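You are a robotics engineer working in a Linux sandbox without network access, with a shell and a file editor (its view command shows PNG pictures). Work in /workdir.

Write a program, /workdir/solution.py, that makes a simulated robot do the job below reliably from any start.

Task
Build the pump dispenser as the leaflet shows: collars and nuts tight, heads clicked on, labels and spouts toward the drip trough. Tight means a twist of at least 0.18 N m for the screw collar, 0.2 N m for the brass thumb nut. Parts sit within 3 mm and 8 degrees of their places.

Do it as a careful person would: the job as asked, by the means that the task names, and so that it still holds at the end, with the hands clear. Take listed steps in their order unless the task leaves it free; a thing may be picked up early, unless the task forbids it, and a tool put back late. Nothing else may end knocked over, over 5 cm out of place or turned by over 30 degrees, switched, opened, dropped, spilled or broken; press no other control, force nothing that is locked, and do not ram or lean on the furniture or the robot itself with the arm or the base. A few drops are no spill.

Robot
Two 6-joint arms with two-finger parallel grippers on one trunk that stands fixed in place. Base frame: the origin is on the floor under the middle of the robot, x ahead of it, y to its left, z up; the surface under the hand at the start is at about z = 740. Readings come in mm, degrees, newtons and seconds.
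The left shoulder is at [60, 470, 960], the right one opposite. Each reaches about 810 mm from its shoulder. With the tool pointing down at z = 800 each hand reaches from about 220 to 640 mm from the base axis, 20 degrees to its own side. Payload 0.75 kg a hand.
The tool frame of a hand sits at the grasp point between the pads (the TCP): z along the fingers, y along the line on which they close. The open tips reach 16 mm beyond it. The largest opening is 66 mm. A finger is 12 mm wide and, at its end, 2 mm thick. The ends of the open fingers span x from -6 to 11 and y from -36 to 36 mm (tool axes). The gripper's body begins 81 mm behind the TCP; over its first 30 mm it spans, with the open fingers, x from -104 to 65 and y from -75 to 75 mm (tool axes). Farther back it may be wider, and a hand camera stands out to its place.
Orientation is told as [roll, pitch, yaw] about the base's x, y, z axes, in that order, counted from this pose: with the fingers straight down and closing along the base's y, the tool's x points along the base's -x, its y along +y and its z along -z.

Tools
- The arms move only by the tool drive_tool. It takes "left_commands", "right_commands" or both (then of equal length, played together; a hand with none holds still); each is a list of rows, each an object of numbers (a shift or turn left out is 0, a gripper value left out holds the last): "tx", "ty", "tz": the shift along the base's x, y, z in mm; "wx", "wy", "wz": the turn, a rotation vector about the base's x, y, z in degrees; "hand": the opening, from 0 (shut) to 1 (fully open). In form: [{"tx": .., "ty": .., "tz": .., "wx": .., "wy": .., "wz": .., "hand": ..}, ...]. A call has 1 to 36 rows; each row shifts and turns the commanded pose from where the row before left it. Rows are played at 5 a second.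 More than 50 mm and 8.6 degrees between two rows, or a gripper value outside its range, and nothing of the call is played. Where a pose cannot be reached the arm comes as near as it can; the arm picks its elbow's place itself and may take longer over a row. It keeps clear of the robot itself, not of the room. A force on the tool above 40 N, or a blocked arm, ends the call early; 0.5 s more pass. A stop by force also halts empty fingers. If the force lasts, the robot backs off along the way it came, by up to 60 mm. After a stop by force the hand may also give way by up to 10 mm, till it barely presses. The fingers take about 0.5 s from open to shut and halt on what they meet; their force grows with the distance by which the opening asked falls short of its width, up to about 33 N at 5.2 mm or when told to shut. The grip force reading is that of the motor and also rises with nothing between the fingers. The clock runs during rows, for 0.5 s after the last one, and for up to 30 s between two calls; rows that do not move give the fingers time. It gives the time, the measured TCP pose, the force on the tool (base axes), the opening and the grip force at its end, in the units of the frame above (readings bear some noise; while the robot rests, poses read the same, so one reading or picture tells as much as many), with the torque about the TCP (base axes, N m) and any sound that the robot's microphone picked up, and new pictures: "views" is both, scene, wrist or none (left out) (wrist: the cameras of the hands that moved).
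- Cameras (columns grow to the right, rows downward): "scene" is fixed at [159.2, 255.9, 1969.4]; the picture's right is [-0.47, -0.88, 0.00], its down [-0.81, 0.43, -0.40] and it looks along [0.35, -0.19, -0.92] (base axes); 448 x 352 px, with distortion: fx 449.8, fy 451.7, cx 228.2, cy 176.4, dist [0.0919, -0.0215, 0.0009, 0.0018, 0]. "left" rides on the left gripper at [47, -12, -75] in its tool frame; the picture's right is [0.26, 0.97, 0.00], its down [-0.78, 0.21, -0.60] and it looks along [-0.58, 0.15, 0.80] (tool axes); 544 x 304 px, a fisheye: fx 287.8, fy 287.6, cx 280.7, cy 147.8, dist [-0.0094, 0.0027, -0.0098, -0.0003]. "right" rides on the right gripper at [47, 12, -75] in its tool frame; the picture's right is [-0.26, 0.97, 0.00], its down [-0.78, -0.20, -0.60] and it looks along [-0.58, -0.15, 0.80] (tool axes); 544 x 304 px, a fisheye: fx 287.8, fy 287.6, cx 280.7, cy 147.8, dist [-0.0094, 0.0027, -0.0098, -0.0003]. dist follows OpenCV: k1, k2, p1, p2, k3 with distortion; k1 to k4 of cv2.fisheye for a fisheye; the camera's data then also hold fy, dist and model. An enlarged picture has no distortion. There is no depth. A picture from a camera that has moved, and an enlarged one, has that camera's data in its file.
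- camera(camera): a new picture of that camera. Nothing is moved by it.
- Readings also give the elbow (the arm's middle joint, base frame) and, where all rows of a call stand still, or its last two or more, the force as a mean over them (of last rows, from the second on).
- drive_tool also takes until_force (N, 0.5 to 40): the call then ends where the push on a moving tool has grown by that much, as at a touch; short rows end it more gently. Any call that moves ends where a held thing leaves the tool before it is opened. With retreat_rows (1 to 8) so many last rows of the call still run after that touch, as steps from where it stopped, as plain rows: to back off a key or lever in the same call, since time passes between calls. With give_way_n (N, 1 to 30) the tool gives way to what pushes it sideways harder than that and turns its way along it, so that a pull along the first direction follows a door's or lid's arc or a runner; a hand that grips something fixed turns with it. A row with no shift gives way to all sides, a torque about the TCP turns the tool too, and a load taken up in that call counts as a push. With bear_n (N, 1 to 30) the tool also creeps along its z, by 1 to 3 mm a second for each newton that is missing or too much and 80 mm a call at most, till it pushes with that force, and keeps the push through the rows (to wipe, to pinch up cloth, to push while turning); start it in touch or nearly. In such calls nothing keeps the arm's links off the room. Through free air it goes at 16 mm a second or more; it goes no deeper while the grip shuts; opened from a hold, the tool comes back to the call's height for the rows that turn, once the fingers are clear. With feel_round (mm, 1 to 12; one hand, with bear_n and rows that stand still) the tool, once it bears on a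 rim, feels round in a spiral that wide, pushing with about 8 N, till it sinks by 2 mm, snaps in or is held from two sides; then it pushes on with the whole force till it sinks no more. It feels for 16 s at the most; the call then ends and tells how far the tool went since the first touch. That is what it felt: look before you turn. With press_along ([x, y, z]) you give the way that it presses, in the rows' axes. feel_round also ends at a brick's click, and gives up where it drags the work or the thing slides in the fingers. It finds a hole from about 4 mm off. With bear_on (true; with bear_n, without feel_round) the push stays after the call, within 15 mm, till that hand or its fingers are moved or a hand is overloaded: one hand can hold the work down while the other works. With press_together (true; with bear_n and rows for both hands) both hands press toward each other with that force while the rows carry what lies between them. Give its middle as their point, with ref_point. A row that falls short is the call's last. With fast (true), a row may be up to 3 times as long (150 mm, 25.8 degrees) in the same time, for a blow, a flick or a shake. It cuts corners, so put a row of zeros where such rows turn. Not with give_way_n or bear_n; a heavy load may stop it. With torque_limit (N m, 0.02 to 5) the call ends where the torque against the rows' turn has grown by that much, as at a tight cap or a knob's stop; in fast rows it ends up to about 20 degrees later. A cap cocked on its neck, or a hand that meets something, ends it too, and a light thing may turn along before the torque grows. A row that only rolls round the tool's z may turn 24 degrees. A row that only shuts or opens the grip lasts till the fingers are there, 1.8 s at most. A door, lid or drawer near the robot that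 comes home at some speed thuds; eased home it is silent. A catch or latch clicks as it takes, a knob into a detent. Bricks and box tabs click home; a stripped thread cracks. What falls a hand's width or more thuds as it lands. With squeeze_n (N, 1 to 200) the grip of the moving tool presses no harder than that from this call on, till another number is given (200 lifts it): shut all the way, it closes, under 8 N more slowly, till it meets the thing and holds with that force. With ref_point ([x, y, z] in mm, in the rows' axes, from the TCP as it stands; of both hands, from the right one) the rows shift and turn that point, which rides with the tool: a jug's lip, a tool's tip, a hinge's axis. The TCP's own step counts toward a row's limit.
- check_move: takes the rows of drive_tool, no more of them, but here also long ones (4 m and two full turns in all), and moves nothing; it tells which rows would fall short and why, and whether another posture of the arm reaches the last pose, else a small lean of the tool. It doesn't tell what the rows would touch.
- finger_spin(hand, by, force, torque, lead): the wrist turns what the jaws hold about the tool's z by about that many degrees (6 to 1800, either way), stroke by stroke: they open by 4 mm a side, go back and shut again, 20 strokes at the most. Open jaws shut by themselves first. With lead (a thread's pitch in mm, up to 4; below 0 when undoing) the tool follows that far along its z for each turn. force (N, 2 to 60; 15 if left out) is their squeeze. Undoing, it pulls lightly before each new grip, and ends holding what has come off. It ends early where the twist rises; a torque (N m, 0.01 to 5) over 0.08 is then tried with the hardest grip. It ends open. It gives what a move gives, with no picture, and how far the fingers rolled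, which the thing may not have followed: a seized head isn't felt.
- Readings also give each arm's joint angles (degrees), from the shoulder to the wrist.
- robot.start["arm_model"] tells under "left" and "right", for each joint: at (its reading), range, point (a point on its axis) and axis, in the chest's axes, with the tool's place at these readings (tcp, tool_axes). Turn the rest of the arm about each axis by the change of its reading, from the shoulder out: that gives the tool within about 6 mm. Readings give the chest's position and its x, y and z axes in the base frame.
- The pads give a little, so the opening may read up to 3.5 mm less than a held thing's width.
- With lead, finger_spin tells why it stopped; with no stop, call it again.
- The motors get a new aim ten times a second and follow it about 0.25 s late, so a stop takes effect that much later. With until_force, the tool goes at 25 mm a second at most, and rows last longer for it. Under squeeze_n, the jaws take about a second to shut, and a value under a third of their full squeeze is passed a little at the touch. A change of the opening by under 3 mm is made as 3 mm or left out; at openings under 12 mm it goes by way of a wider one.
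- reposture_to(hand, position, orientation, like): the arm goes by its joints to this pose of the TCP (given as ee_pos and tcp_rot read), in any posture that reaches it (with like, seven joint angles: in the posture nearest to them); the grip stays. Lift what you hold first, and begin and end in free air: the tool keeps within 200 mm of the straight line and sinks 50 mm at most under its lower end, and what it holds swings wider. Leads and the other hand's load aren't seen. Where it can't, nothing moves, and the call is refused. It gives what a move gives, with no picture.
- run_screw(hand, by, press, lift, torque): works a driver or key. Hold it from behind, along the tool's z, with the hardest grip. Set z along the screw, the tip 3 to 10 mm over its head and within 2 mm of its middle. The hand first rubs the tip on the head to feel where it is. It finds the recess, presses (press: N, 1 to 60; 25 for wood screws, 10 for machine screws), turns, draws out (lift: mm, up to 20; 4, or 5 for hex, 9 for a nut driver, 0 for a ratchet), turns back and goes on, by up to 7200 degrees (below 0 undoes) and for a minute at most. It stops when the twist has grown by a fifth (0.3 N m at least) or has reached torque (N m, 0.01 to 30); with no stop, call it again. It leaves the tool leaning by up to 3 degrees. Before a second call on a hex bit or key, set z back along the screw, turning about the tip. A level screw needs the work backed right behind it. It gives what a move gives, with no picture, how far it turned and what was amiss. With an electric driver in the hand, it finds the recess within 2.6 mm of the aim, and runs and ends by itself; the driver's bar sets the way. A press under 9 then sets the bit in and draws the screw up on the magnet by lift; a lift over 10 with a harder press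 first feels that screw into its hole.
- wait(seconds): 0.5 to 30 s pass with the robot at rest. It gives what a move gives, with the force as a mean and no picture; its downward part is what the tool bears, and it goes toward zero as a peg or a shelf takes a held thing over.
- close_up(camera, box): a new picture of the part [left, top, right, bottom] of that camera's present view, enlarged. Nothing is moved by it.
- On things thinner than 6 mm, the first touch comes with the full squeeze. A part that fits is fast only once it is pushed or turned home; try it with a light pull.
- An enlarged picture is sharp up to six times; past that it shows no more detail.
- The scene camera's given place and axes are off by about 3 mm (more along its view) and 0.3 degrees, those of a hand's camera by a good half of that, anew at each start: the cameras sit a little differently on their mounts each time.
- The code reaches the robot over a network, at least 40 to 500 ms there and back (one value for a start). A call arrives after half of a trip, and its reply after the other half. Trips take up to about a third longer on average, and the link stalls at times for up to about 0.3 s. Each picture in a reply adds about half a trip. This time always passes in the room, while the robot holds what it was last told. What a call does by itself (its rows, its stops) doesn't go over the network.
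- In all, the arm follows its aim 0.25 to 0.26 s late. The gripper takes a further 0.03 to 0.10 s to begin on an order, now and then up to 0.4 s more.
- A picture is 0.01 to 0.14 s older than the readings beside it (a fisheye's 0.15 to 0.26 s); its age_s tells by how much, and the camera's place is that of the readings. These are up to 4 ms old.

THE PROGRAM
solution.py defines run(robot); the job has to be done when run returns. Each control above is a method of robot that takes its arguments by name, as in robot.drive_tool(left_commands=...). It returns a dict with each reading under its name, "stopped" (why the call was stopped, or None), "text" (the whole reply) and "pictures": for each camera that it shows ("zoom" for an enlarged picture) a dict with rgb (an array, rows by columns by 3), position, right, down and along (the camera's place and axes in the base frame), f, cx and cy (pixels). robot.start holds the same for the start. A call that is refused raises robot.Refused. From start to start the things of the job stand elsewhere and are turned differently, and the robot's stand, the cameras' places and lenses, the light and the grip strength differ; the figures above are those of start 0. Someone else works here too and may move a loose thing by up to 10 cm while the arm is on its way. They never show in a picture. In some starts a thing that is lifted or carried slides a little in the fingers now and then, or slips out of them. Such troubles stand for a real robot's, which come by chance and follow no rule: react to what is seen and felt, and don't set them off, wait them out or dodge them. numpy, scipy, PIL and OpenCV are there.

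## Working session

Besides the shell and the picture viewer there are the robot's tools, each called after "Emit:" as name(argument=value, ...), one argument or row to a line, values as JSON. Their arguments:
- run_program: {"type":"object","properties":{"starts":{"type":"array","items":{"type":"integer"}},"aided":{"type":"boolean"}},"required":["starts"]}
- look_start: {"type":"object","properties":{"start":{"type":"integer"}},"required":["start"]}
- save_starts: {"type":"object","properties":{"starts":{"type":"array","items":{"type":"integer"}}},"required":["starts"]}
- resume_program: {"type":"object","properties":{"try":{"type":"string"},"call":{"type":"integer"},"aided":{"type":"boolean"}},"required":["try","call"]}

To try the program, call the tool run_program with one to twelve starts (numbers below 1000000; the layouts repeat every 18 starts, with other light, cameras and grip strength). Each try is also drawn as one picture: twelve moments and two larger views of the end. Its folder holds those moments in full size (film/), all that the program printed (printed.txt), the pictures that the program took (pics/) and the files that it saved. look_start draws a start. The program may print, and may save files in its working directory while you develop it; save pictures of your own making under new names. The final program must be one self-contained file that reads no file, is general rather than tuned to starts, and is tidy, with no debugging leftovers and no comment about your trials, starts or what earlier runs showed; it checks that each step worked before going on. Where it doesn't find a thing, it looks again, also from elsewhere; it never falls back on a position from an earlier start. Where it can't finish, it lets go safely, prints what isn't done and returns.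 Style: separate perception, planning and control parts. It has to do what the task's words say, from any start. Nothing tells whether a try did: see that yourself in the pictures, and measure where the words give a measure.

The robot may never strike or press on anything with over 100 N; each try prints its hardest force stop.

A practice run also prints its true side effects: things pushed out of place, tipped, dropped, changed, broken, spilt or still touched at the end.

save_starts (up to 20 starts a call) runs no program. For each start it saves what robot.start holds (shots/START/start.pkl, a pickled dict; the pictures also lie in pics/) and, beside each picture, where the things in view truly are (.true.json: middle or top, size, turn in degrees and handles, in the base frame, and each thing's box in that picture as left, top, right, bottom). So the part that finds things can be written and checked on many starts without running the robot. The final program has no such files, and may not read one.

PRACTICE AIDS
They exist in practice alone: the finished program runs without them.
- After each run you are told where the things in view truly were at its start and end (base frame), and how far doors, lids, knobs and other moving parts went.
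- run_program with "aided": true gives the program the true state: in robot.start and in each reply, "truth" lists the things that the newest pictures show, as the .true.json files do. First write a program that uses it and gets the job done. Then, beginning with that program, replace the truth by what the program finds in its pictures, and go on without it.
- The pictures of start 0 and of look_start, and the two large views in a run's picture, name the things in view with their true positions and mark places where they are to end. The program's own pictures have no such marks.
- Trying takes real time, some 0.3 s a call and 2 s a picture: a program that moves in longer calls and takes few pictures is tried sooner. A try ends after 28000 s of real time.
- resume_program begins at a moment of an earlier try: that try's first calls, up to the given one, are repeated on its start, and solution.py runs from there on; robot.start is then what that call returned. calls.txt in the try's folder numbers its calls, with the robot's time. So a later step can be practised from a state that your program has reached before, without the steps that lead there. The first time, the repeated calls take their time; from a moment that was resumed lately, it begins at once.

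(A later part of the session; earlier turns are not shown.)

```bash
cd /workdir && wc src/*.py && cat src/a_geometry.py src/b_parts.py
```

```text
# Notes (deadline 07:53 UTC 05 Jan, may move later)
Leaflet: 1 stand, 2 trough into seat in front of pockets, 3 flasks (orange left(+y), white mid, green right; labels to trough), 4 tubes, 5 collars, 6 bar, 7 two nuts, 8 heads (spouts to trough).
truth lists omit the second nut. dev/tab.py prints layouts. dev/montage.py out cols scale files.
Arm: upper 306, forearm 300, wrist->TCP 200. Stand is beyond straight-down reach of both arms.
  245  1219  9813 src/a_geometry.py
  247  1376  9996 src/b_parts.py
  256  1703 13886 src/c_view.py
  189   878  8383 src/d_world.py
  162   965  8912 src/e_eyes.py
 1099  6141 50990 total
"""Builds the pump dispenser with two soft arms.

The left arm pulls the stand into its own reach and assembles the parts in the leaflet's order;
the right arm passes it the parts that lie too far off. Every grasp and every fit is aimed by
matching edge models of the parts to the hand camera's picture.

Units are millimetres, degrees and newtons; a pose is a 4 x 4 matrix.
"""
import copy
import functools
import itertools
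from dataclasses import dataclass

import cv2
import numpy as np
from scipy.spatial.transform import Rotation

# ======================================================================================
# Geometry
# ======================================================================================

TABLE_Z = 740.0
TABLE_AREA = np.array([(225.0, -570.0), (830.0, 630.0)])      # where things may lie
UP = np.array([0.0, 0.0, 1.0])


def unit(v):
    v = np.asarray(v, float)
    return v / np.maximum(np.linalg.norm(v, axis=-1, keepdims=True), 1e-9)


def wrap(angle, period=360.0):
    return (angle + period / 2) % period - period / 2


def turn(vector):
    """The rotation matrix of a rotation vector."""
    return cv2.Rodrigues(np.radians(np.asarray(vector, float)))[0]


def turn_vector(rotation):
    return Rotation.from_matrix(rotation).as_rotvec(degrees=True)


def pose_of(position=(0, 0, 0), rotation=None):
    pose = np.eye(4)
    pose[:3, 3] = position
    if rotation is not None:
        pose[:3, :3] = rotation
    return pose


def upright(x, y, z=TABLE_Z, yaw=0.0):
    return pose_of((x, y, z), turn((0, 0, yaw)))


def inverse(pose):
    return pose_of(-pose[:3, :3].T @ pose[:3, 3], pose[:3, :3].T)


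def apply(pose, points):
    return np.asarray(points, float) @ pose[:3, :3].T + pose[:3, 3]


def shifted(pose, shift):
    return pose_of(pose[:3, 3] + shift, pose[:3, :3])


def yaw_of(pose):
    return np.degrees(np.arctan2(pose[1, 0], pose[0, 0]))


def tilt_of(pose):
    return np.degrees(np.arccos(np.clip(pose[2, 2], -1, 1)))


def heading(vector):
    return np.degrees(np.arctan2(vector[1], vector[0]))


def twist_about(pivot, twist):
    """The motion that shifts a pivot by twist[:3] and turns about it by twist[3:]."""
    rotation = turn(twist[3:])
    return pose_of(pivot + twist[:3] - rotation @ pivot, rotation)


def twist_between(start, end, pivot=None):
    """The twist about a pivot (the start's origin, unless given) that leads from start to end."""
    pivot = start[:3, 3] if pivot is None else pivot
    motion = end @ inverse(start)
    return np.r_[apply(motion, pivot) - pivot, turn_vector(motion[:3, :3])]


def lever(pose, pivot):
    """The matrix that turns a twist in a pose's own axes into a twist about the pivot."""
    rotation = pose[:3, :3]
    swing = np.radians(np.cross(rotation.T, pivot - pose[:3, 3]).T)
    return np.block([[rotation, swing], [np.zeros((3, 3)), rotation]])


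def blend(start, end, share):
    return twist_about(start[:3, 3], share * twist_between(start, end)) @ start


def table_grid(step, area=TABLE_AREA):
    x, y = np.meshgrid(*(np.arange(low, high + 1, step) for low, high in np.transpose(area)))
    return np.c_[x.ravel(), y.ravel(), np.full(x.size, TABLE_Z)]


class Shape:
    """The edges that a thing shows in a picture, and the boxes and rods that it fills."""

    SPACING = 2.5

    def __init__(self, dark=False):
        self.dark = dark
        self.points = np.zeros((0, 3))
        self.tangents = np.zeros((0, 3))
        self.radii = np.zeros(0)
        self.boxes = []
        self.rods = []

    def _add(self, points, tangents, radius):
        self.points = np.vstack([self.points, points])
        self.tangents = np.vstack([self.tangents, np.broadcast_to(tangents, points.shape)])
        self.radii = np.r_[self.radii, np.full(len(points), radius)]

    def line(self, start, end, radius=0.0):
        """A straight edge; with a radius, the two outlines of a rod about that line."""
        start, end = np.array(start, float), np.array(end, float)
        count = max(3, round(np.linalg.norm(end - start) / self.SPACING))
        points = start + (np.arange(count)[:, None] + 0.5) / count * (end - start)
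        for side in (radius, -radius) if radius else (0.0,):
            self._add(points, unit(end - start), side)

    def loop(self, corners, radius=0.0):
        for start, end in zip(corners, corners[1:] + corners[:1]):
            self.line(start, end, radius)

    def frame(self, x, y, z, half_x, half_y, radius=0.0):
        signs = ((1, 1), (1, -1), (-1, -1), (-1, 1))
        self.loop([(x + i * half_x, y + j * half_y, z) for i, j in signs], radius)

    def ring(self, x, y, z, radius):
        angles = np.linspace(0, 2 * np.pi, max(12, round(radius * 4)), endpoint=False)
        cos, sin, zero = np.cos(angles), np.sin(angles), 0 * angles
        self._add(np.c_[x + radius * cos, y + radius * sin, z + zero], np.c_[-sin, cos, zero], 0.0)

    def fill(self, x, y, low, high, half_x, half_y):
        self.boxes.append([(x - half_x, y - half_y, low), (x + half_x, y + half_y, high)])

    def box(self, x, y, low, high, half_x, half_y, solid=True):
        for z in (low, high):
            self.frame(x, y, z, half_x, half_y)
        for i, j in itertools.product((-half_x, half_x), (-half_y, half_y)):
            self.line((x + i, y + j, low), (x + i, y + j, high))
        if solid:
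            self.fill(x, y, low, high, half_x, half_y)

    def rod(self, start, end, radius):
        self.line(start, end, radius)
        self.rods.append((np.array(start, float), np.array(end, float), radius))

    def cylinder(self, x, y, low, high, radius):
        self.rod((x, y, low), (x, y, high), radius)
        self.ring(x, y, low, radius)
        self.ring(x, y, high, radius)

    def rounded_box(self, low, high, half_x, half_y, radius):
        a, b = half_x - radius, half_y - radius
        corners = [(a, b), (a, -b), (-a, -b), (-a, b)]
        for corner, following in zip(corners, corners[1:] + corners[:1]):
            self.rod((*corner, low + radius), (*corner, high - radius), radius)
            for z in (low + radius, high - radius):
                self.rod((*corner, z), (*following, z), radius)
        self.fill(0, 0, low, high, a, b)
        self.fill(0, 0, low + radius, high - radius, half_x, b)
        self.fill(0, 0, low + radius, high - radius, a, half_y)

    def skin(self):
        """Points on the surface, a few millimetres apart."""
        clouds = [self.points[self.radii == 0]]
        angles = np.linspace(0, 2 * np.pi, 10, endpoint=False)
        for start, end, radius in self.rods:
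            across = np.linalg.svd((end - start)[None])[2][1:]
            ring = radius * np.c_[np.cos(angles), np.sin(angles)] @ across
            count = 2 + int(np.linalg.norm(end - start) / 8)
            clouds += [centre + ring for centre in np.linspace(start, end, count)]
        cloud = np.vstack(clouds)
        return cloud[np.unique(np.floor(cloud / 4), axis=0, return_index=True)[1]]

    def middle(self):
        return (self.skin.min(0) + self.skin.max(0)) / 2

    def radius(self):
        return np.linalg.norm(self.skin - self.middle, axis=1).max() + 1

    def core(self):
        """Some sixty points spread through the inside."""
        random = np.random.default_rng(0)
        clouds = [random.uniform(low, high, (1 + int(np.prod(np.subtract(high, low)) / 50), 3))
                  for low, high in self.boxes]
        for start, end, radius in self.rods:
            count = 1 + int(np.linalg.norm(end - start) * radius / 2)
            across = np.linalg.svd((end - start)[None])[2][1:]
            clouds.append(np.linspace(start, end, count) + random.uniform(-0.7, 0.7, (count, 2)) @ across * radius)
        return random.permutation(np.vstack(clouds))[:60]

    def edges(self, eye):
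        """Edge points as seen from the eye, and the direction across each edge."""
        sight = eye - self.points
        sight -= self.tangents * np.sum(sight * self.tangents, axis=1, keepdims=True)
        across = unit(np.cross(self.tangents, sight))
        radii = self.radii[:, None]
        lean = np.minimum(np.abs(radii) / (np.linalg.norm(sight, axis=1, keepdims=True) + 1e-6), 1)
        points = self.points + radii * np.sqrt(1 - lean ** 2) * across
        return points + np.abs(radii) * lean * unit(sight), across

    def depth(self, eye, rays, shrink=0.15):
        """How far each ray from the eye runs until it meets the shape (inf if it misses)."""
        nearest = np.full(len(rays), np.inf)
        slopes = 1 / np.where(np.abs(rays) < 1e-9, 1e-9, rays).T
        for low, high in self.boxes:
            a = (np.add(low, shrink) - eye)[:, None] * slopes
            b = (np.subtract(high, shrink) - eye)[:, None] * slopes
            enter, leave = np.minimum(a, b).max(0), np.maximum(a, b).min(0)
            nearest = np.where((enter < leave) & (leave > 0), np.minimum(nearest, enter), nearest)
        for start, end, radius in self.rods:
            length = np.linalg.norm(end - start)
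            axis, offset = (end - start) / length, eye - start
            rise, height = rays @ axis + 1e-9, offset @ axis
            a, b = 1 - rise ** 2 + 1e-8, rays @ offset - rise * height
            gap = b * b - a * (offset @ offset - height ** 2 - (radius - shrink) ** 2)
            root = np.sqrt(np.maximum(gap, 0))
            foot, top = -height / rise, (length - height) / rise
            enter = np.maximum((-b - root) / a, np.minimum(foot, top))
            leave = np.minimum((-b + root) / a, np.maximum(foot, top))
            nearest = np.where((enter < leave) & (leave > 0), np.minimum(nearest, enter), nearest)
        return nearest


# ======================================================================================
# The parts. Each frame lies under the part's middle, with -x toward label, spout or trough.
# ======================================================================================

PLATE = (57.0, 128.0, 8.0)          # half depth, half width, thickness
ROW_X, SEAT_X = 23.0, -32.0         # the row of pockets and posts; the trough's seat
POCKET_YS, POST_YS = (66.0, 0.0, -66.0), (112.0, -112.0)
POCKET_TOP, POST_TOP, STUD_TOP = 42.0, 122.0, 144.0
NECK_TOP, STEM_TOP, TUBE_LENGTH = 106.0, 39.0, 95.0
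SLEEVE_YS, SLEEVE_TOP = (60.0, 0.0, -60.0), 109.0
CRADLE_TOP, BAR_THICKNESS = 18.0, 8.0


def stand_shape():
    shape = Shape()
    shape.box(0, 0, 0, PLATE[2], *PLATE[:2])
    for y in POCKET_YS:
        shape.box(ROW_X, y, PLATE[2], POCKET_TOP, 26, 26, solid=False)
        shape.frame(ROW_X, y, POCKET_TOP, 23.1, 23.1)
        for wall in (-24.5, 24.5):
            shape.fill(ROW_X + wall, y, PLATE[2], POCKET_TOP, 1.5, 26)
            shape.fill(ROW_X, y + wall, PLATE[2], POCKET_TOP, 26, 1.5)
        shape.loop([(ROW_X - 26.2, y + dy, z) for dy, z in ((-22, 28.7), (22, 28.7), (22, 41), (-22, 41))])
    for y in POST_YS:
        shape.cylinder(ROW_X, y, PLATE[2], POST_TOP, 6.5)
        shape.rod((ROW_X, y, POST_TOP), (ROW_X, y, STUD_TOP), 2.8)
        for dx, dy in ((17.8, 96.5), (20.2, 98.9)):
            rail = [(SEAT_X + x, np.sign(y) * end, 13) for x, end in ((-dx, 36), (-dx, dy), (dx, dy), (dx, 36))]
            for start, end in zip(rail, rail[1:]):
                shape.line(start, end)
    return shape


def trough_shape():
    shape = Shape(dark=True)
    shape.box(0, 0, 2, 17.5, 16.4, 90.2)
    shape.box(0, 0, 2, 17.5, 11.6, 95)
    for x, y in itertools.product((-11.6, 11.6), (-90.2, 90.2)):
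        shape.cylinder(x, y, 2, 17.5, 4.8)
    return shape


def flask_shape():
    shape = Shape()
    shape.rounded_box(0, 92, 22, 22, 5)
    shape.cylinder(0, 0, 92, NECK_TOP, 11.8)
    shape.ring(0, 0, NECK_TOP, 9)
    shape.loop([(-22.1, y, z) for y, z in ((-16.7, 42), (16.7, 42), (16.7, 82.5), (-16.7, 82.5))])
    return shape


def tube_shape():
    """The frame lies under the flange."""
    shape = Shape()
    for low, high, radius in ((0, 2, 12), (2, 16.5, 6.4), (19, STEM_TOP, 3.9)):
        shape.cylinder(0, 0, low, high, radius)
    shape.rod((0, 0, -TUBE_LENGTH), (0, 0, 0), 3)
    return shape


def collar_shape():
    shape = Shape(dark=True)
    shape.cylinder(0, 0, 0, 17, 16)
    return shape


def bar_shape():
    shape = Shape()
    shape.box(0, 0, 0, BAR_THICKNESS, 16, 125)
    for y in POCKET_YS + POST_YS:
        shape.ring(0, y, BAR_THICKNESS, 8.7 if y in POCKET_YS else 3.4)
    return shape


def nut_shape():
    shape = Shape()
    shape.cylinder(0, 0, 5, 14.4, 12.9)
    shape.rod((0, 0, 0), (0, 0, 5), 6.9)
    shape.ring(0, 0, 15, 3.3)
    return shape


def head_shape():
    shape = Shape(dark=True)
    shape.cylinder(0, 0, 0, 21.2, 11.4)
    shape.rod((-10.4, 0, 18.1), (-39.7, 0, 18.1), 3.8)
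    shape.rod((-39.7, 0, 18.1), (-46.2, 0, 10.8), 3.8)
    return shape


def rack_shape():
    shape = Shape()
    shape.box(0, 0, 0, 7, 28, 85)
    for y in SLEEVE_YS:
        shape.cylinder(0, y, 7, SLEEVE_TOP, 13)
    return shape


def cradle_shape():
    shape = Shape()
    shape.box(0, 0, 0, 4, 22, 72)
    for y in (-66, 66):
        shape.box(0, y, 4, CRADLE_TOP, 22, 6)
    return shape


def leaflet_shape():
    """A sheet that stands on its long edge."""
    shape = Shape()
    shape.loop([(0, 210, 0), (0, -210, 0), (0, -210, 299), (0, 210, 299)])
    shape.fill(0.5, 0, 0, 299, 0.5, 210)
    return shape


# Colours against the table's: bounds on log green, log red / green and log blue / green.
GREY = ((-0.55, -0.11, 0.08), (0.15, 0.0, 0.26))
SLATE = ((-1.1, -0.22, 0.1), (-0.2, -0.085, 0.4))
BLACK = ((-9.0, -0.16, 0.0), (-0.55, 0.06, 0.5))
WHITE = ((0.06, -0.1, 0.03), (9.0, 0.03, 0.3))
ORANGE = ((-1.2, 0.26, -9.0), (0.2, 9.0, -0.1))
GREEN = ((-1.2, -9.0, -0.5), (0.2, -0.22, 0.2))
BRASS = ((-1.2, 0.05, -9.0), (0.4, 0.3, -0.35))
WOOD = ((-1.0, 0.08, -0.4), (0.0, 0.3, -0.05))


@dataclass(frozen=True, eq=False)
class Kind:
    name: str
    shape: Shape
    colour: tuple
    symmetry: float = 360.0     # the turn about z after which it looks the same; 0 if round
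    width: float = 0.0          # between the pads
    grip_z: float = 0.0         # height of the pads' middle
    rest: tuple = (0, 0, 0, 0, 0, 0)    # the twist from a pose on the table to how it is laid out

    @property
    def score(self):
        """How well it has to match to count as found."""
        return 0.68 if self.shape.dark else 0.5


STAND = Kind("stand", stand_shape(), GREY)
TROUGH = Kind("drip trough", trough_shape(), BLACK, 180, 33, 15)
SHAMPOO = Kind("shampoo flask", flask_shape(), ORANGE, 360, 24, 101)
CONDITIONER = Kind("conditioner flask", SHAMPOO.shape, WHITE, 360, 24, 101)
BODY_WASH = Kind("body wash flask", SHAMPOO.shape, GREEN, 360, 24, 101)
TUBE = Kind("dip tube", tube_shape(), WHITE, 0, 13, 13)
COLLAR = Kind("screw collar", collar_shape(), BLACK, 0, 32, 12)
BAR = Kind("locking bar", bar_shape(), GREY, 180, 32, 5, (0, 0, CRADLE_TOP, 0, 0, 0))
NUT = Kind("thumb nut", nut_shape(), BRASS, 0, 26, 11)
HEAD = Kind("pump head", head_shape(), BLACK, 360, 23, 11)
RACK = Kind("tube rack", rack_shape(), SLATE, 180)
CRADLE = Kind("bar rest", cradle_shape(), WOOD, 180)
LEAFLET = Kind("leaflet", leaflet_shape(), WHITE, rest=(0, 0, 0, 0, 30, 0))
FLASKS = (SHAMPOO, CONDITIONER, BODY_WASH)      # from left to right, as on the leaflet


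# ======================================================================================
# The robot
# ======================================================================================

SIDES = {"left": -1, "right": 1}
TOOL_DOWN = np.diag([-1.0, 1.0, -1.0])
UPPER_ARM, FOREARM, HAND_LENGTH = np.array([59.55, 0.0, 300.0]), 300.0, 200.0
FULL_OPENING, TIP_Z = 66.0, 16.0

# Convex hulls of a shut finger in the tool frame.
BLADE = np.array([(8.8, -0.2, 16), (8.8, 0.8, 16), (-1.2, -0.3, 16.1), (-29.5, 7.4, -68.5),
                  (24.9, 39.7, -68.5), (24.9, 9, -68.5), (-29.5, 39.7, -68.5)])
KNUCKLE = np.array([(17.7 + 10.5 * np.cos(a), y, -50.5 + 10.5 * np.sin(a))
                    for a in np.radians(range(-90, 91, 30)) for y in (6, 25)]
                   + [(x, y, -80) for x in (-20, 18) for y in (8, 34)])
# The gripper's rail and its cameras as boxes in the tool frame.
HAND_BOXES = np.array([[(-38, -75, -150), (38, 75, -68)], [(-104, -28, -150), (0, 28, -81)],
                       [(0, -32, -120), (66, 32, -66)]])


def shoulder(side):
    return np.array([60.0, -470.0 * SIDES[side], 960.0])


def links(side, joints):
    """The pose of each link; the last one is the tool."""
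    roll, pitch = SIDES[side] * UP, np.array([0.0, 1.0, 0.0])
    offsets = (shoulder(side), 0 * UP, UPPER_ARM, FOREARM * UP, 0 * UP, HAND_LENGTH * UP)
    steps = [pose_of(offset, turn(angle * axis))
             for offset, axis, angle in zip(offsets, (roll, pitch, pitch, roll, pitch, roll), joints)]
    return list(itertools.accumulate(steps, np.matmul))


def tool_pose(side, joints):
    return links(side, joints)[-1]


def jacobian(side, joints, pivot=None):
    """The tool's twist about a pivot (the TCP, unless given) for each degree of each joint."""
    poses = links(side, joints)
    pivot = poses[-1][:3, 3] if pivot is None else pivot
    axes = np.array([pose[:3, 1] if i in (1, 2, 4) else SIDES[side] * pose[:3, 2] for i, pose in enumerate(poses)])
    return np.c_[np.radians(np.cross(axes, [pivot - pose[:3, 3] for pose in poses])), axes].T


def joints_for(side, pose):
    """The elbow-up, wrist-down posture for a tool pose; the arm is straight if that is too far."""
    wrist = pose[:3, 3] - HAND_LENGTH * pose[:3, 2] - shoulder(side)
    upper, bend = np.linalg.norm(UPPER_ARM), np.arctan2(UPPER_ARM[0], UPPER_ARM[2])
    elbow = np.arccos(np.clip((wrist @ wrist - upper ** 2 - FOREARM ** 2) / (2 * upper * FOREARM), -1, 1))
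    swing = np.arctan2(wrist[1], wrist[0])
    lift = (np.arctan2(np.hypot(wrist[0], wrist[1]), wrist[2])
            - np.arctan2(FOREARM * np.sin(elbow), upper + FOREARM * np.cos(elbow)))
    rest = (turn(np.degrees((0, 0, swing))) @ turn(np.degrees((0, lift + elbow, 0)))).T @ pose[:3, :3]
    sign = SIDES[side]
    return np.degrees([sign * swing, lift - bend, elbow + bend, sign * np.arctan2(rest[1, 2], rest[0, 2]),
                       np.arccos(np.clip(rest[2, 2], -1, 1)), sign * np.arctan2(rest[2, 1], -rest[2, 0])])


def gravity_load(side, joints):
    """The hand's lever on each joint, in metres: the joints sag in proportion to it."""
    weight_at = apply(tool_pose(side, joints), (0, 0, -HAND_LENGTH / 2))
    return -np.degrees(jacobian(side, joints, weight_at)[2]) / 1000


def finger_hulls(opening):
    return [(hull + (0, opening / 2, 0)) * (1, side, 1) for hull in (BLADE, KNUCKLE) for side in (-1, 1)]


def finger_shape(opening):
    """The edges of the fingers that stand out in their own hand's camera."""
    shape = Shape()
    for near, outer, far, far_base, outer_base, *_ in finger_hulls(opening)[:2]:
        shape.line(near, far)
        shape.line(far, far + 0.55 * (far_base - far))
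        shape.line(outer, outer + 0.45 * (outer_base - outer))
    return shape


def hand_distance(points, opening):
    """How far the nearest of some points in the tool frame is from the hand."""
    x, y, z = points[:, 0], np.abs(points[:, 1]) - opening / 2, points[:, 2]
    back = TIP_Z - z
    gaps = [np.c_[np.maximum(0.98 * (x - 9 - 0.24 * back), 0.95 * (-x - 1.5 - 0.33 * back)),
                  np.maximum(-y, 0.91 * (y - 1.5 - 0.46 * back)), np.maximum(-back, back - 90)]]
    gaps += [np.maximum(low - points, points - high) for low, high in HAND_BOXES]
    gaps = np.vstack(gaps)
    return np.min(np.linalg.norm(np.maximum(gaps, 0), axis=1) + np.minimum(gaps.max(1), 0), initial=np.inf)
```

```bash
cd /workdir && cat src/c_view.py src/d_world.py
```

```text
# ======================================================================================
# Perception: pictures and edge matching
# ======================================================================================

class View:
    """A picture with its lens. Points and rays are in the camera's own frame."""

    def __init__(self, picture):
        self.rgb = np.ascontiguousarray(picture["rgb"], np.uint8)
        axes = np.column_stack([picture[name] for name in ("right", "down", "along")])
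        self.pose = pose_of(picture["position"], Rotation.from_matrix(axes).as_matrix())
        self.focal = np.array([picture["f"], picture.get("fy", picture["f"])])
        self.centre = np.array([picture["cx"], picture["cy"]])
        self.fisheye = picture.get("model") == "fisheye"
        self.distortion = np.array(picture.get("dist", np.zeros(5)), float)
        self.size = np.array(self.rgb.shape[1::-1])
        self.hidden = np.zeros(self.rgb.shape[:2], bool)
        lab = cv2.cvtColor(self.rgb.astype(np.float32) / 255, cv2.COLOR_RGB2Lab)
        self.lab = cv2.GaussianBlur(lab, (0, 0), 0.7)
        self.maps = None

    def crop(self, pixels, border):
        """The part of the view around some pixels."""
        low = np.clip(pixels.min(0) - border, 0, self.size - 16).astype(int)
        high = np.clip(pixels.max(0) + border, low + 16, self.size).astype(int)
        part = copy.copy(self)
        part.rgb, part.lab, part.hidden = (np.ascontiguousarray(layer[low[1]:high[1], low[0]:high[0]])
                                           for layer in (self.rgb, self.lab, self.hidden))
        part.centre, part.size, part.maps = self.centre - low, high - low, None
        return part

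    def cover(self, hulls):
        """A mask of the pixels that convex point sets cover."""
        mask = np.zeros(self.hidden.shape, np.uint8)
        for hull in hulls:
            points = ((hull[:, None] + hull[None]) / 2).reshape(-1, 3) if len(hull) < 60 else hull
            points = points[points[:, 2] > (-20 if self.fisheye else 20)]
            if len(points):
                pixels = np.clip(np.round(self.project(points)), -9000, 9000).astype(np.int32)
                cv2.fillConvexPoly(mask, cv2.convexHull(pixels), 1)
        return mask

    def project(self, points):
        x, y, z = np.moveaxis(np.asarray(points, float), -1, 0)
        k = self.distortion
        if self.fisheye:
            off_axis = np.hypot(x, y) + 1e-9
            angle = np.arctan2(off_axis, z)
            r2 = np.minimum(angle, 1.3) ** 2
            scale = angle * (1 + r2 * (k[0] + r2 * (k[1] + r2 * (k[2] + r2 * k[3])))) / off_axis
            u, v = x * scale, y * scale
        else:
            x, y = x / np.maximum(z, 1), y / np.maximum(z, 1)
            r2 = np.minimum(x * x + y * y, 1.5)
            scale = 1 + r2 * (k[0] + r2 * (k[1] + r2 * k[4]))
            u = x * scale + 2 * k[2] * x * y + k[3] * (r2 + 2 * x * x)
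            v = y * scale + k[2] * (r2 + 2 * y * y) + 2 * k[3] * x * y
        return np.stack([u, v], axis=-1) * self.focal + self.centre

    def shows(self, pixels, border=4):
        """Which pixels lie in the picture and are not covered by the robot."""
        inside = np.all((pixels >= border) & (pixels < self.size - 1 - border), axis=-1)
        return inside & ~self.pick(self.hidden, pixels)

    def pick(self, layer, pixels):
        whole = np.clip(np.round(pixels), 0, self.size - 1).astype(int)
        return layer[whole[..., 1], whole[..., 0]]

    def sample(self, pixels):
        """Lab colours at a two-dimensional array of pixels."""
        return cv2.remap(self.lab, pixels.astype(np.float32), None, cv2.INTER_LINEAR,
                         borderMode=cv2.BORDER_REPLICATE)


@dataclass
class Outline:
    """The edge points of some bodies that a view shows."""
    points: np.ndarray      # in the bodies' common frame
    pixels: np.ndarray
    normals: np.ndarray     # across the edge, in the picture
    polarity: np.ndarray    # +1 or -1 where it gets brighter or darker along the normal, else 0
    owner: np.ndarray       # which body
    index: np.ndarray       # which of that body's points

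    def __len__(self):
        return len(self.points)

    def only(self, chosen):
        return Outline(*(values[chosen] for values in vars(self).values()))


def in_sight(eye, points, screens):
    """Which points none of the (shape, pose) screens hides from the eye."""
    distance = np.linalg.norm(points - eye, axis=1)
    rays, free = unit(points - eye), np.ones(len(points), bool)
    for shape, pose in screens:
        middle = apply(pose, shape.middle) - eye
        near = free & (middle @ middle - (rays @ middle) ** 2 < shape.radius ** 2)
        if near.any():
            depth = shape.depth(apply(inverse(pose), eye), rays[near] @ pose[:3, :3])
            free[near] = depth > distance[near] - 0.3
    return free


def outline(view, camera, bodies, screens=()):
    """Projects the edges of (shape, pose) bodies, leaving out what bodies or screens cover."""
    eye, to_camera, columns = camera[:3, 3], inverse(camera), []
    for number, (shape, pose) in enumerate(bodies):
        local_eye = apply(inverse(pose), eye)
        points, across = shape.edges(local_eye)
        polarity = np.zeros(len(points))
        if shape.dark:
            for side in (-1, 1):
                rays = unit(points + side * 0.8 * across - local_eye)
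                polarity -= side * np.isfinite(shape.depth(local_eye, rays))
        pixels, ahead, beside = (view.project(apply(to_camera @ pose, points + step))
                                 for step in (0, 0.3 * shape.tangents, 0.3 * across))
        normals = unit((ahead - pixels)[:, ::-1] * (1, -1))
        normals *= np.sign(np.sum(normals * (beside - pixels), axis=1, keepdims=True))
        index = np.flatnonzero(view.shows(pixels) & ((polarity != 0) | (not shape.dark)))
        columns.append((apply(pose, points[index]), pixels[index], normals[index], polarity[index],
                        np.full(len(index), number), index))
    seen = Outline(*(np.concatenate(column) for column in zip(*columns)))
    return seen.only(in_sight(eye, seen.points, [*bodies, *screens]))


def find_edges(view, seen, reach):
    """For each outline point: the offset to the best edge along its normal, and its clarity."""
    steps = np.arange(-np.ceil(reach) - 2, np.ceil(reach) + 3)
    line = seen.pixels[:, None] + steps[None, :, None] * seen.normals[:, None]
    along = seen.normals[:, None, ::-1] * (1, -1)
    profile = sum(view.sample(line + side * along) for side in (-1.5, 0, 1.5)) / 3
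    slope = (profile[:, 2:] - profile[:, :-2]) / 2
    polarity = seen.polarity[:, None]
    strength = np.where(polarity == 0, np.linalg.norm(slope, axis=2), polarity * slope[..., 0] / 1.5)
    before, peak, after = strength[:, :-2], strength[:, 1:-1], strength[:, 2:]
    offsets = steps[2:-2] + 0.5 * (before - after) / np.minimum(before - 2 * peak + after, -1e-6)
    clarity = np.where((peak >= before) & (peak > after), np.clip((peak - 0.5) / (np.abs(peak) + 0.7), 0, 1), 0)
    best = np.argmax(clarity * np.exp(-(steps[2:-2] / reach) ** 2), axis=1)
    rows = np.arange(len(seen))
    return np.clip(offsets[rows, best], -reach - 1, reach + 1), clarity[rows, best]


@dataclass
class Match:
    """How bodies have to move to lie on a picture's edges."""
    motion: np.ndarray
    pivot: np.ndarray
    information: np.ndarray     # inverse covariance of the twist about the pivot
    pull: np.ndarray            # information times the twist that the edges alone ask for
    seen: Outline
    agreement: np.ndarray       # 0 to 1 for each point

    @property
    def quality(self):
        return self.agreement.sum() / (len(self.seen) + 3)


def edge_slopes(view, camera, seen, pivot):
    """By how many pixels each edge point moves along its normal for each unit of twist."""
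    to_camera = inverse(camera)
    slopes = np.column_stack([
        np.sum((view.project(apply(to_camera, seen.points + 0.1 * axis)) - seen.pixels) * seen.normals, 1) * 10
        for axis in np.eye(3)])
    return np.c_[slopes, np.radians(np.cross(seen.points - pivot, slopes))]


def refine(view, camera, bodies, pivot, covariance, screens=(), twist=None, reaches=(6, 4, 3, 2, 2)):
    """Moves the bodies onto the nearest edges; the covariance tells how far they may be off."""
    prior = np.linalg.inv(covariance)
    twist = np.zeros(6) if twist is None else np.array(twist, float)
    for reach in reaches:
        motion = twist_about(pivot, twist)
        seen = outline(view, camera, [(shape, motion @ pose) for shape, pose in bodies], screens)
        if len(seen) < 6:
            return Match(motion, pivot, np.zeros((6, 6)), np.zeros(6), seen, np.zeros(len(seen)))
        offsets, clarity = find_edges(view, seen, reach)
        slopes = edge_slopes(view, camera, seen, pivot + twist[:3])
        step = np.zeros(6)
        for scale in (0.8, 0.5, 0.35):
            weights = clarity / (1 + ((offsets - slopes @ step) / (scale * reach)) ** 2) ** 2
            information = slopes.T @ (weights[:, None] * slopes)
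            step = np.linalg.solve(information + prior, slopes.T @ (weights * offsets) - prior @ twist)
        twist += step
    agreement = np.minimum(2 * clarity, 1) * np.exp(-((offsets - slopes @ step) / 1.2) ** 2)
    return Match(twist_about(pivot, twist), pivot, information, (information + prior) @ twist, seen, agreement)


DIRECTIONS = 12


def edge_maps(view):
    """How clearly each pixel lies near an edge of each direction: any edge, then dark to bright."""
    if view.maps is None:
        du, dv = (cv2.Sobel(view.lab, cv2.CV_32F, *order, scale=1 / 8) for order in ((1, 0), (0, 1)))
        uu, vv, uv = (du * du).sum(2), (dv * dv).sum(2), (du * dv).sum(2)
        strength = np.sqrt(np.hypot(uu - vv, 2 * uv))
        crest = strength / (cv2.dilate(strength, np.ones((5, 5))) + 1e-3)
        clarity = np.clip((strength - 0.5) / (strength + 0.7), 0, 1) * crest
        angle, light_angle = 0.5 * np.arctan2(2 * uv, uu - vv), np.arctan2(dv[..., 0], du[..., 0])
        light = np.hypot(du[..., 0], dv[..., 0])
        light = light / (light + 3) * crest
        steps = (np.arange(2 * DIRECTIONS) * np.pi / DIRECTIONS).astype(np.float32)
        layers = [clarity * np.square(np.square(np.square(np.cos(angle - a)))) for a in steps[:DIRECTIONS]]
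        layers += [light * np.square(np.square(np.maximum(np.cos(light_angle - a), 0))) for a in steps]
        view.maps = np.stack([np.pad(np.where(view.hidden, np.float32(0.1),
                                              cv2.blur(cv2.dilate(layer, np.ones((3, 3))), (3, 3))),
                                     1, constant_values=0.1) for layer in layers])
    return view.maps


def search(view, camera, bodies, pivot, spans, variants=(np.zeros(6),), screens=(), keep=3):
    """Tries each variant twist with all shares (-1 to 1) of the two span twists; gives the best."""
    maps, to_camera, found = edge_maps(view), inverse(camera), []
    for variant in variants:
        motion = twist_about(pivot, variant)
        seen = outline(view, camera, [(shape, motion @ pose) for shape, pose in bodies], screens)
        if len(seen) < 8:
            continue
        seen = seen.only(np.unique(np.linspace(0, len(seen) - 1, 350).astype(int)))
        flows = [10 * (view.project(apply(to_camera @ twist_about(pivot, span / 10), seen.points)) - seen.pixels)
                 for span in spans]
        counts = [int(np.clip(np.median(np.linalg.norm(flow, axis=1)) / 2, 1, 35)) for flow in flows]
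        a, b = np.meshgrid(*(np.linspace(-1, 1, 2 * count + 1, dtype=np.float32) for count in counts))
        u, v = (np.clip(seen.pixels[:, i] + 1.5 + a[..., None] * flows[0][:, i] + b[..., None] * flows[1][:, i],
                        0, view.size[i] + 1).astype(int) for i in (0, 1))
        facing = seen.normals * np.where(seen.polarity < 0, -1, 1)[:, None]
        layer = np.round(np.arctan2(facing[:, 1], facing[:, 0]) * DIRECTIONS / np.pi).astype(int)
        layer = np.where(seen.polarity == 0, layer % DIRECTIONS, DIRECTIONS + layer % (2 * DIRECTIONS))
        score = maps[layer, v, u].sum(2) / np.float32(len(seen) + 5)
        for i, j in np.argwhere((score >= cv2.dilate(score, np.ones((5, 5)))) & (score > 0.8 * score.max())):
            found.append((score[i, j], variant + a[i, j] * spans[0] + b[i, j] * spans[1]))
    return [twist for _, twist in sorted(found, key=lambda item: -item[0])[:keep]]


def match(view, camera, bodies, pivot, covariance, spans, variants=(np.zeros(6),), screens=(), keep=3):
    """A wide search, then the best of the refined candidates."""
    twists = search(view, camera, bodies, pivot, np.array(spans, float), variants, screens, keep)
    return max((refine(view, camera, bodies, pivot, covariance, screens, twist) for twist in twists or [None]),
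               key=lambda result: result.quality)


def fit(view, camera, bodies, screens, seen, pivot, covariance):
    """Matches bodies, searching as widely as the covariance of their twist calls for."""
    root = np.linalg.cholesky(covariance)
    _, spread, directions = np.linalg.svd(edge_slopes(view, camera, seen, pivot) @ root, full_matrices=False)
    spread, directions = spread / np.sqrt(len(seen)), directions @ root.T
    if spread[0] < 1.2:
        return refine(view, camera, bodies, pivot, covariance, screens, reaches=(4, 3, 2))
    counts = np.minimum(np.round(spread[2:4] * 0.8), (4, 2)).astype(int)
    shares = itertools.product(*(2.5 * np.arange(-count, count + 1) / (count + 0.5) for count in counts))
    variants = [np.array(share) @ directions[2:4] for share in shares]
    part = view.crop(seen.pixels, 6 * spread[0] + 12)
    return match(part, camera, bodies, pivot, covariance, 3 * directions[:2], variants, screens, 2 + counts[1])


# ======================================================================================
# Perception: where everything is, and how well that is known
# ======================================================================================

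class Frame:
    """A pose on a parent. Its error is a twist in its own axes, one block of the world's filter."""

    def __init__(self, world, parent, local, errors):
        self.parent, self.local, self.block = parent, local, world.allocate(errors)
        world.frames.append(self)

    @property
    def pose(self):
        return self.parent.pose @ self.local if self.parent else self.local

    @property
    def position(self):
        return self.pose[:3, 3]

    @property
    def root(self):
        return self.parent.root if self.parent else self

    def add_slopes(self, slopes, pivot, sign):
        slopes[:, self.block] += sign * lever(self.pose, pivot)
        if self.parent:
            self.parent.add_slopes(slopes, pivot, sign)

    def correct(self, change):
        self.local = self.local @ twist_about(np.zeros(3), change[self.block])


class Thing(Frame):
    def __init__(self, world, kind, parent, local, errors):
        super().__init__(world, parent, local, errors)
        self.kind, self.lost, self.fitted = kind, False, False
        world.things.append(self)

    @property
    def body(self):
        return self.kind.shape, self.pose

    @property
    def skin(self):
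        return apply(self.pose, self.kind.shape.skin)

    @property
    def grip_point(self):
        return apply(self.pose, self.kind.grip_z * UP)


class Hand(Frame):
    """The true tool pose: the joint readings, plus offsets and flex, plus some passing slack."""

    OFFSETS = (1.2, 0.7, 0.9, 3.0, 2.5, 2.5)
    FLEX = (0.01, 1.5, 1.5, 6.0, 6.0, 0.01)
    SLACK = np.array([1.5, 1.5, 1.5, 0.5, 0.5, 0.5])

    def __init__(self, world, side, start):
        super().__init__(world, None, np.eye(4), self.SLACK)
        self.side, self.held = side, None
        self.calibration, self.joint_block = np.zeros(12), world.allocate(self.OFFSETS + self.FLEX)
        self.read(start)
        mount = inverse(self.reading) @ View(start["pictures"][side]).pose
        self.camera = Frame(world, self, mount, (1.3, 1.3, 1.3, 0.15, 0.15, 0.15))

    def read(self, reply):
        rotation = Rotation.from_euler("xyz", reply[self.side + "_tcp_rot"], degrees=True).as_matrix()
        self.reading = pose_of(reply[self.side + "_ee_pos"], rotation @ TOOL_DOWN)
        self.opening = reply[self.side + "_width"]
        rounded = np.delete(reply[self.side + "_joint angles"], 2).astype(float)
        slopes = jacobian(self.side, rounded)
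        miss = twist_between(tool_pose(self.side, rounded), self.reading)
        self.joints = rounded + np.linalg.solve(slopes.T @ slopes + np.eye(6), slopes.T @ miss)
        self.load = gravity_load(self.side, self.joints)
        self.locate()

    def locate(self):
        self.true_joints = self.joints + self.calibration[:6] + self.calibration[6:] * self.load
        self.flange = tool_pose(self.side, self.true_joints)

    @property
    def pose(self):
        return self.flange @ self.local

    def readings_for(self, pose):
        """The joint readings at which the tool truly has that pose."""
        joints = joints_for(self.side, pose @ inverse(self.local)) - self.calibration[:6]
        return joints - self.calibration[6:] * gravity_load(self.side, joints)

    def add_slopes(self, slopes, pivot, sign):
        super().add_slopes(slopes, pivot, sign)
        columns = jacobian(self.side, self.true_joints, pivot)
        slopes[:, self.joint_block] += sign * np.c_[columns, columns * self.load]

    def correct(self, change):
        super().correct(change)
        self.calibration += change[self.joint_block]
        self.locate()

    def hulls(self):
        """Convex point sets that cover the whole arm."""
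        _, base, elbow, wrist, *_ = (pose[:3, 3] for pose in links(self.side, self.true_joints))
        ball = 58 * unit(np.delete(list(itertools.product((-1, 0, 1), repeat=3)), 13, axis=0))
        spine = (base - 150 * UP, base, elbow, wrist, apply(self.pose, (0, 0, -150)))
        boxes = [list(itertools.product(*box.T)) for box in HAND_BOXES]
        return ([np.r_[start + ball, end + ball] for start, end in zip(spine, spine[1:])]
                + [apply(self.pose, hull) for hull in boxes + finger_hulls(self.opening)])


class World:
    """A Kalman filter over the things, the hands and the cameras."""

    def __init__(self, start):
        self.covariance, self.frames, self.things = np.zeros((0, 0)), [], []
        self.hands = {side: Hand(self, side, start) for side in SIDES}
        self.overview = View(start["pictures"]["scene"])
        self.scene = Frame(self, None, self.overview.pose, (3, 3, 6, 0.3, 0.3, 0.3))

    def allocate(self, errors):
        size = len(self.covariance)
        self.covariance = np.pad(self.covariance, (0, len(errors)))
        self.covariance[size:, size:] = np.diag(np.square(errors))
        return slice(size, size + len(errors))

    def all(self, *kinds):
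        return [thing for thing in self.things if not thing.lost and (thing.kind in kinds or not kinds)]

    def read(self, reply):
        """Takes new joint readings. The farther an arm went, the less of its slack is left."""
        for hand in self.hands.values():
            before = hand.joints
            hand.read(reply)
            travel = np.linalg.norm(hand.joints - before)
            kept = np.exp(-travel / 60 - min(travel, 1) / 50)
            hand.local = blend(np.eye(4), hand.local, kept)
            self.covariance[hand.block] *= kept
            self.covariance[:, hand.block] *= kept
            self.covariance[hand.block, hand.block] += np.diag((1 - kept ** 2) * hand.SLACK ** 2)

    def slopes(self, frame, reference, pivot):
        """How the twist of a frame against a reference depends on the filter's errors."""
        slopes = np.zeros((6, len(self.covariance)))
        for member, sign in ((frame, 1), (reference, -1)):
            if member:
                member.add_slopes(slopes, pivot, sign)
        return slopes

    def doubt(self, frame, reference, pivot):
        slopes = self.slopes(frame, reference, pivot)
        return slopes @ self.covariance @ slopes.T

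    def measure(self, frame, reference, pivot, information, pull):
        """Takes in a twist of a frame against a reference; pull is information times twist."""
        slopes = self.slopes(frame, reference, pivot)
        shared = self.covariance @ slopes.T
        gain = shared @ np.linalg.inv(np.eye(6) + information @ slopes @ shared)
        covariance = self.covariance - gain @ information @ shared.T
        self.covariance = (covariance + covariance.T) / 2
        change = gain @ pull
        for member in self.frames:
            member.correct(change)

    def loosen(self, thing, errors, about=None):
        """Allows for a thing having moved, by errors along and about the axes of a pose."""
        about = thing.pose if about is None else about
        spread = lever(inverse(thing.pose) @ about, np.zeros(3)) * errors
        self.covariance[thing.block, thing.block] += spread @ spread.T

    def put(self, thing, parent, local, errors):
        """Forgets what was known of a thing's pose and sets it anew."""
        thing.parent, thing.local, thing.lost = parent, local, False
        self.covariance[thing.block] = self.covariance[:, thing.block] = 0
        self.loosen(thing, errors)

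    def hand_over(self, thing, parent):
        """Lets a thing ride on a new parent from where it is now."""
        pose, carry = thing.pose, np.eye(len(self.covariance))
        carry[thing.block] = lever(pose, thing.position).T @ self.slopes(thing, parent, thing.position)
        self.covariance = carry @ self.covariance @ carry.T
        thing.parent, thing.local = parent, inverse(parent.pose) @ pose if parent else pose

    def constrain(self, thing, reference, pose, errors):
        """Takes in that a thing has a pose, within errors along and about that pose's axes."""
        weights = np.linalg.inv(lever(pose, thing.position) * errors)
        information = weights.T @ weights
        self.measure(thing, reference, thing.position, information, information @ twist_between(thing.pose, pose))
```

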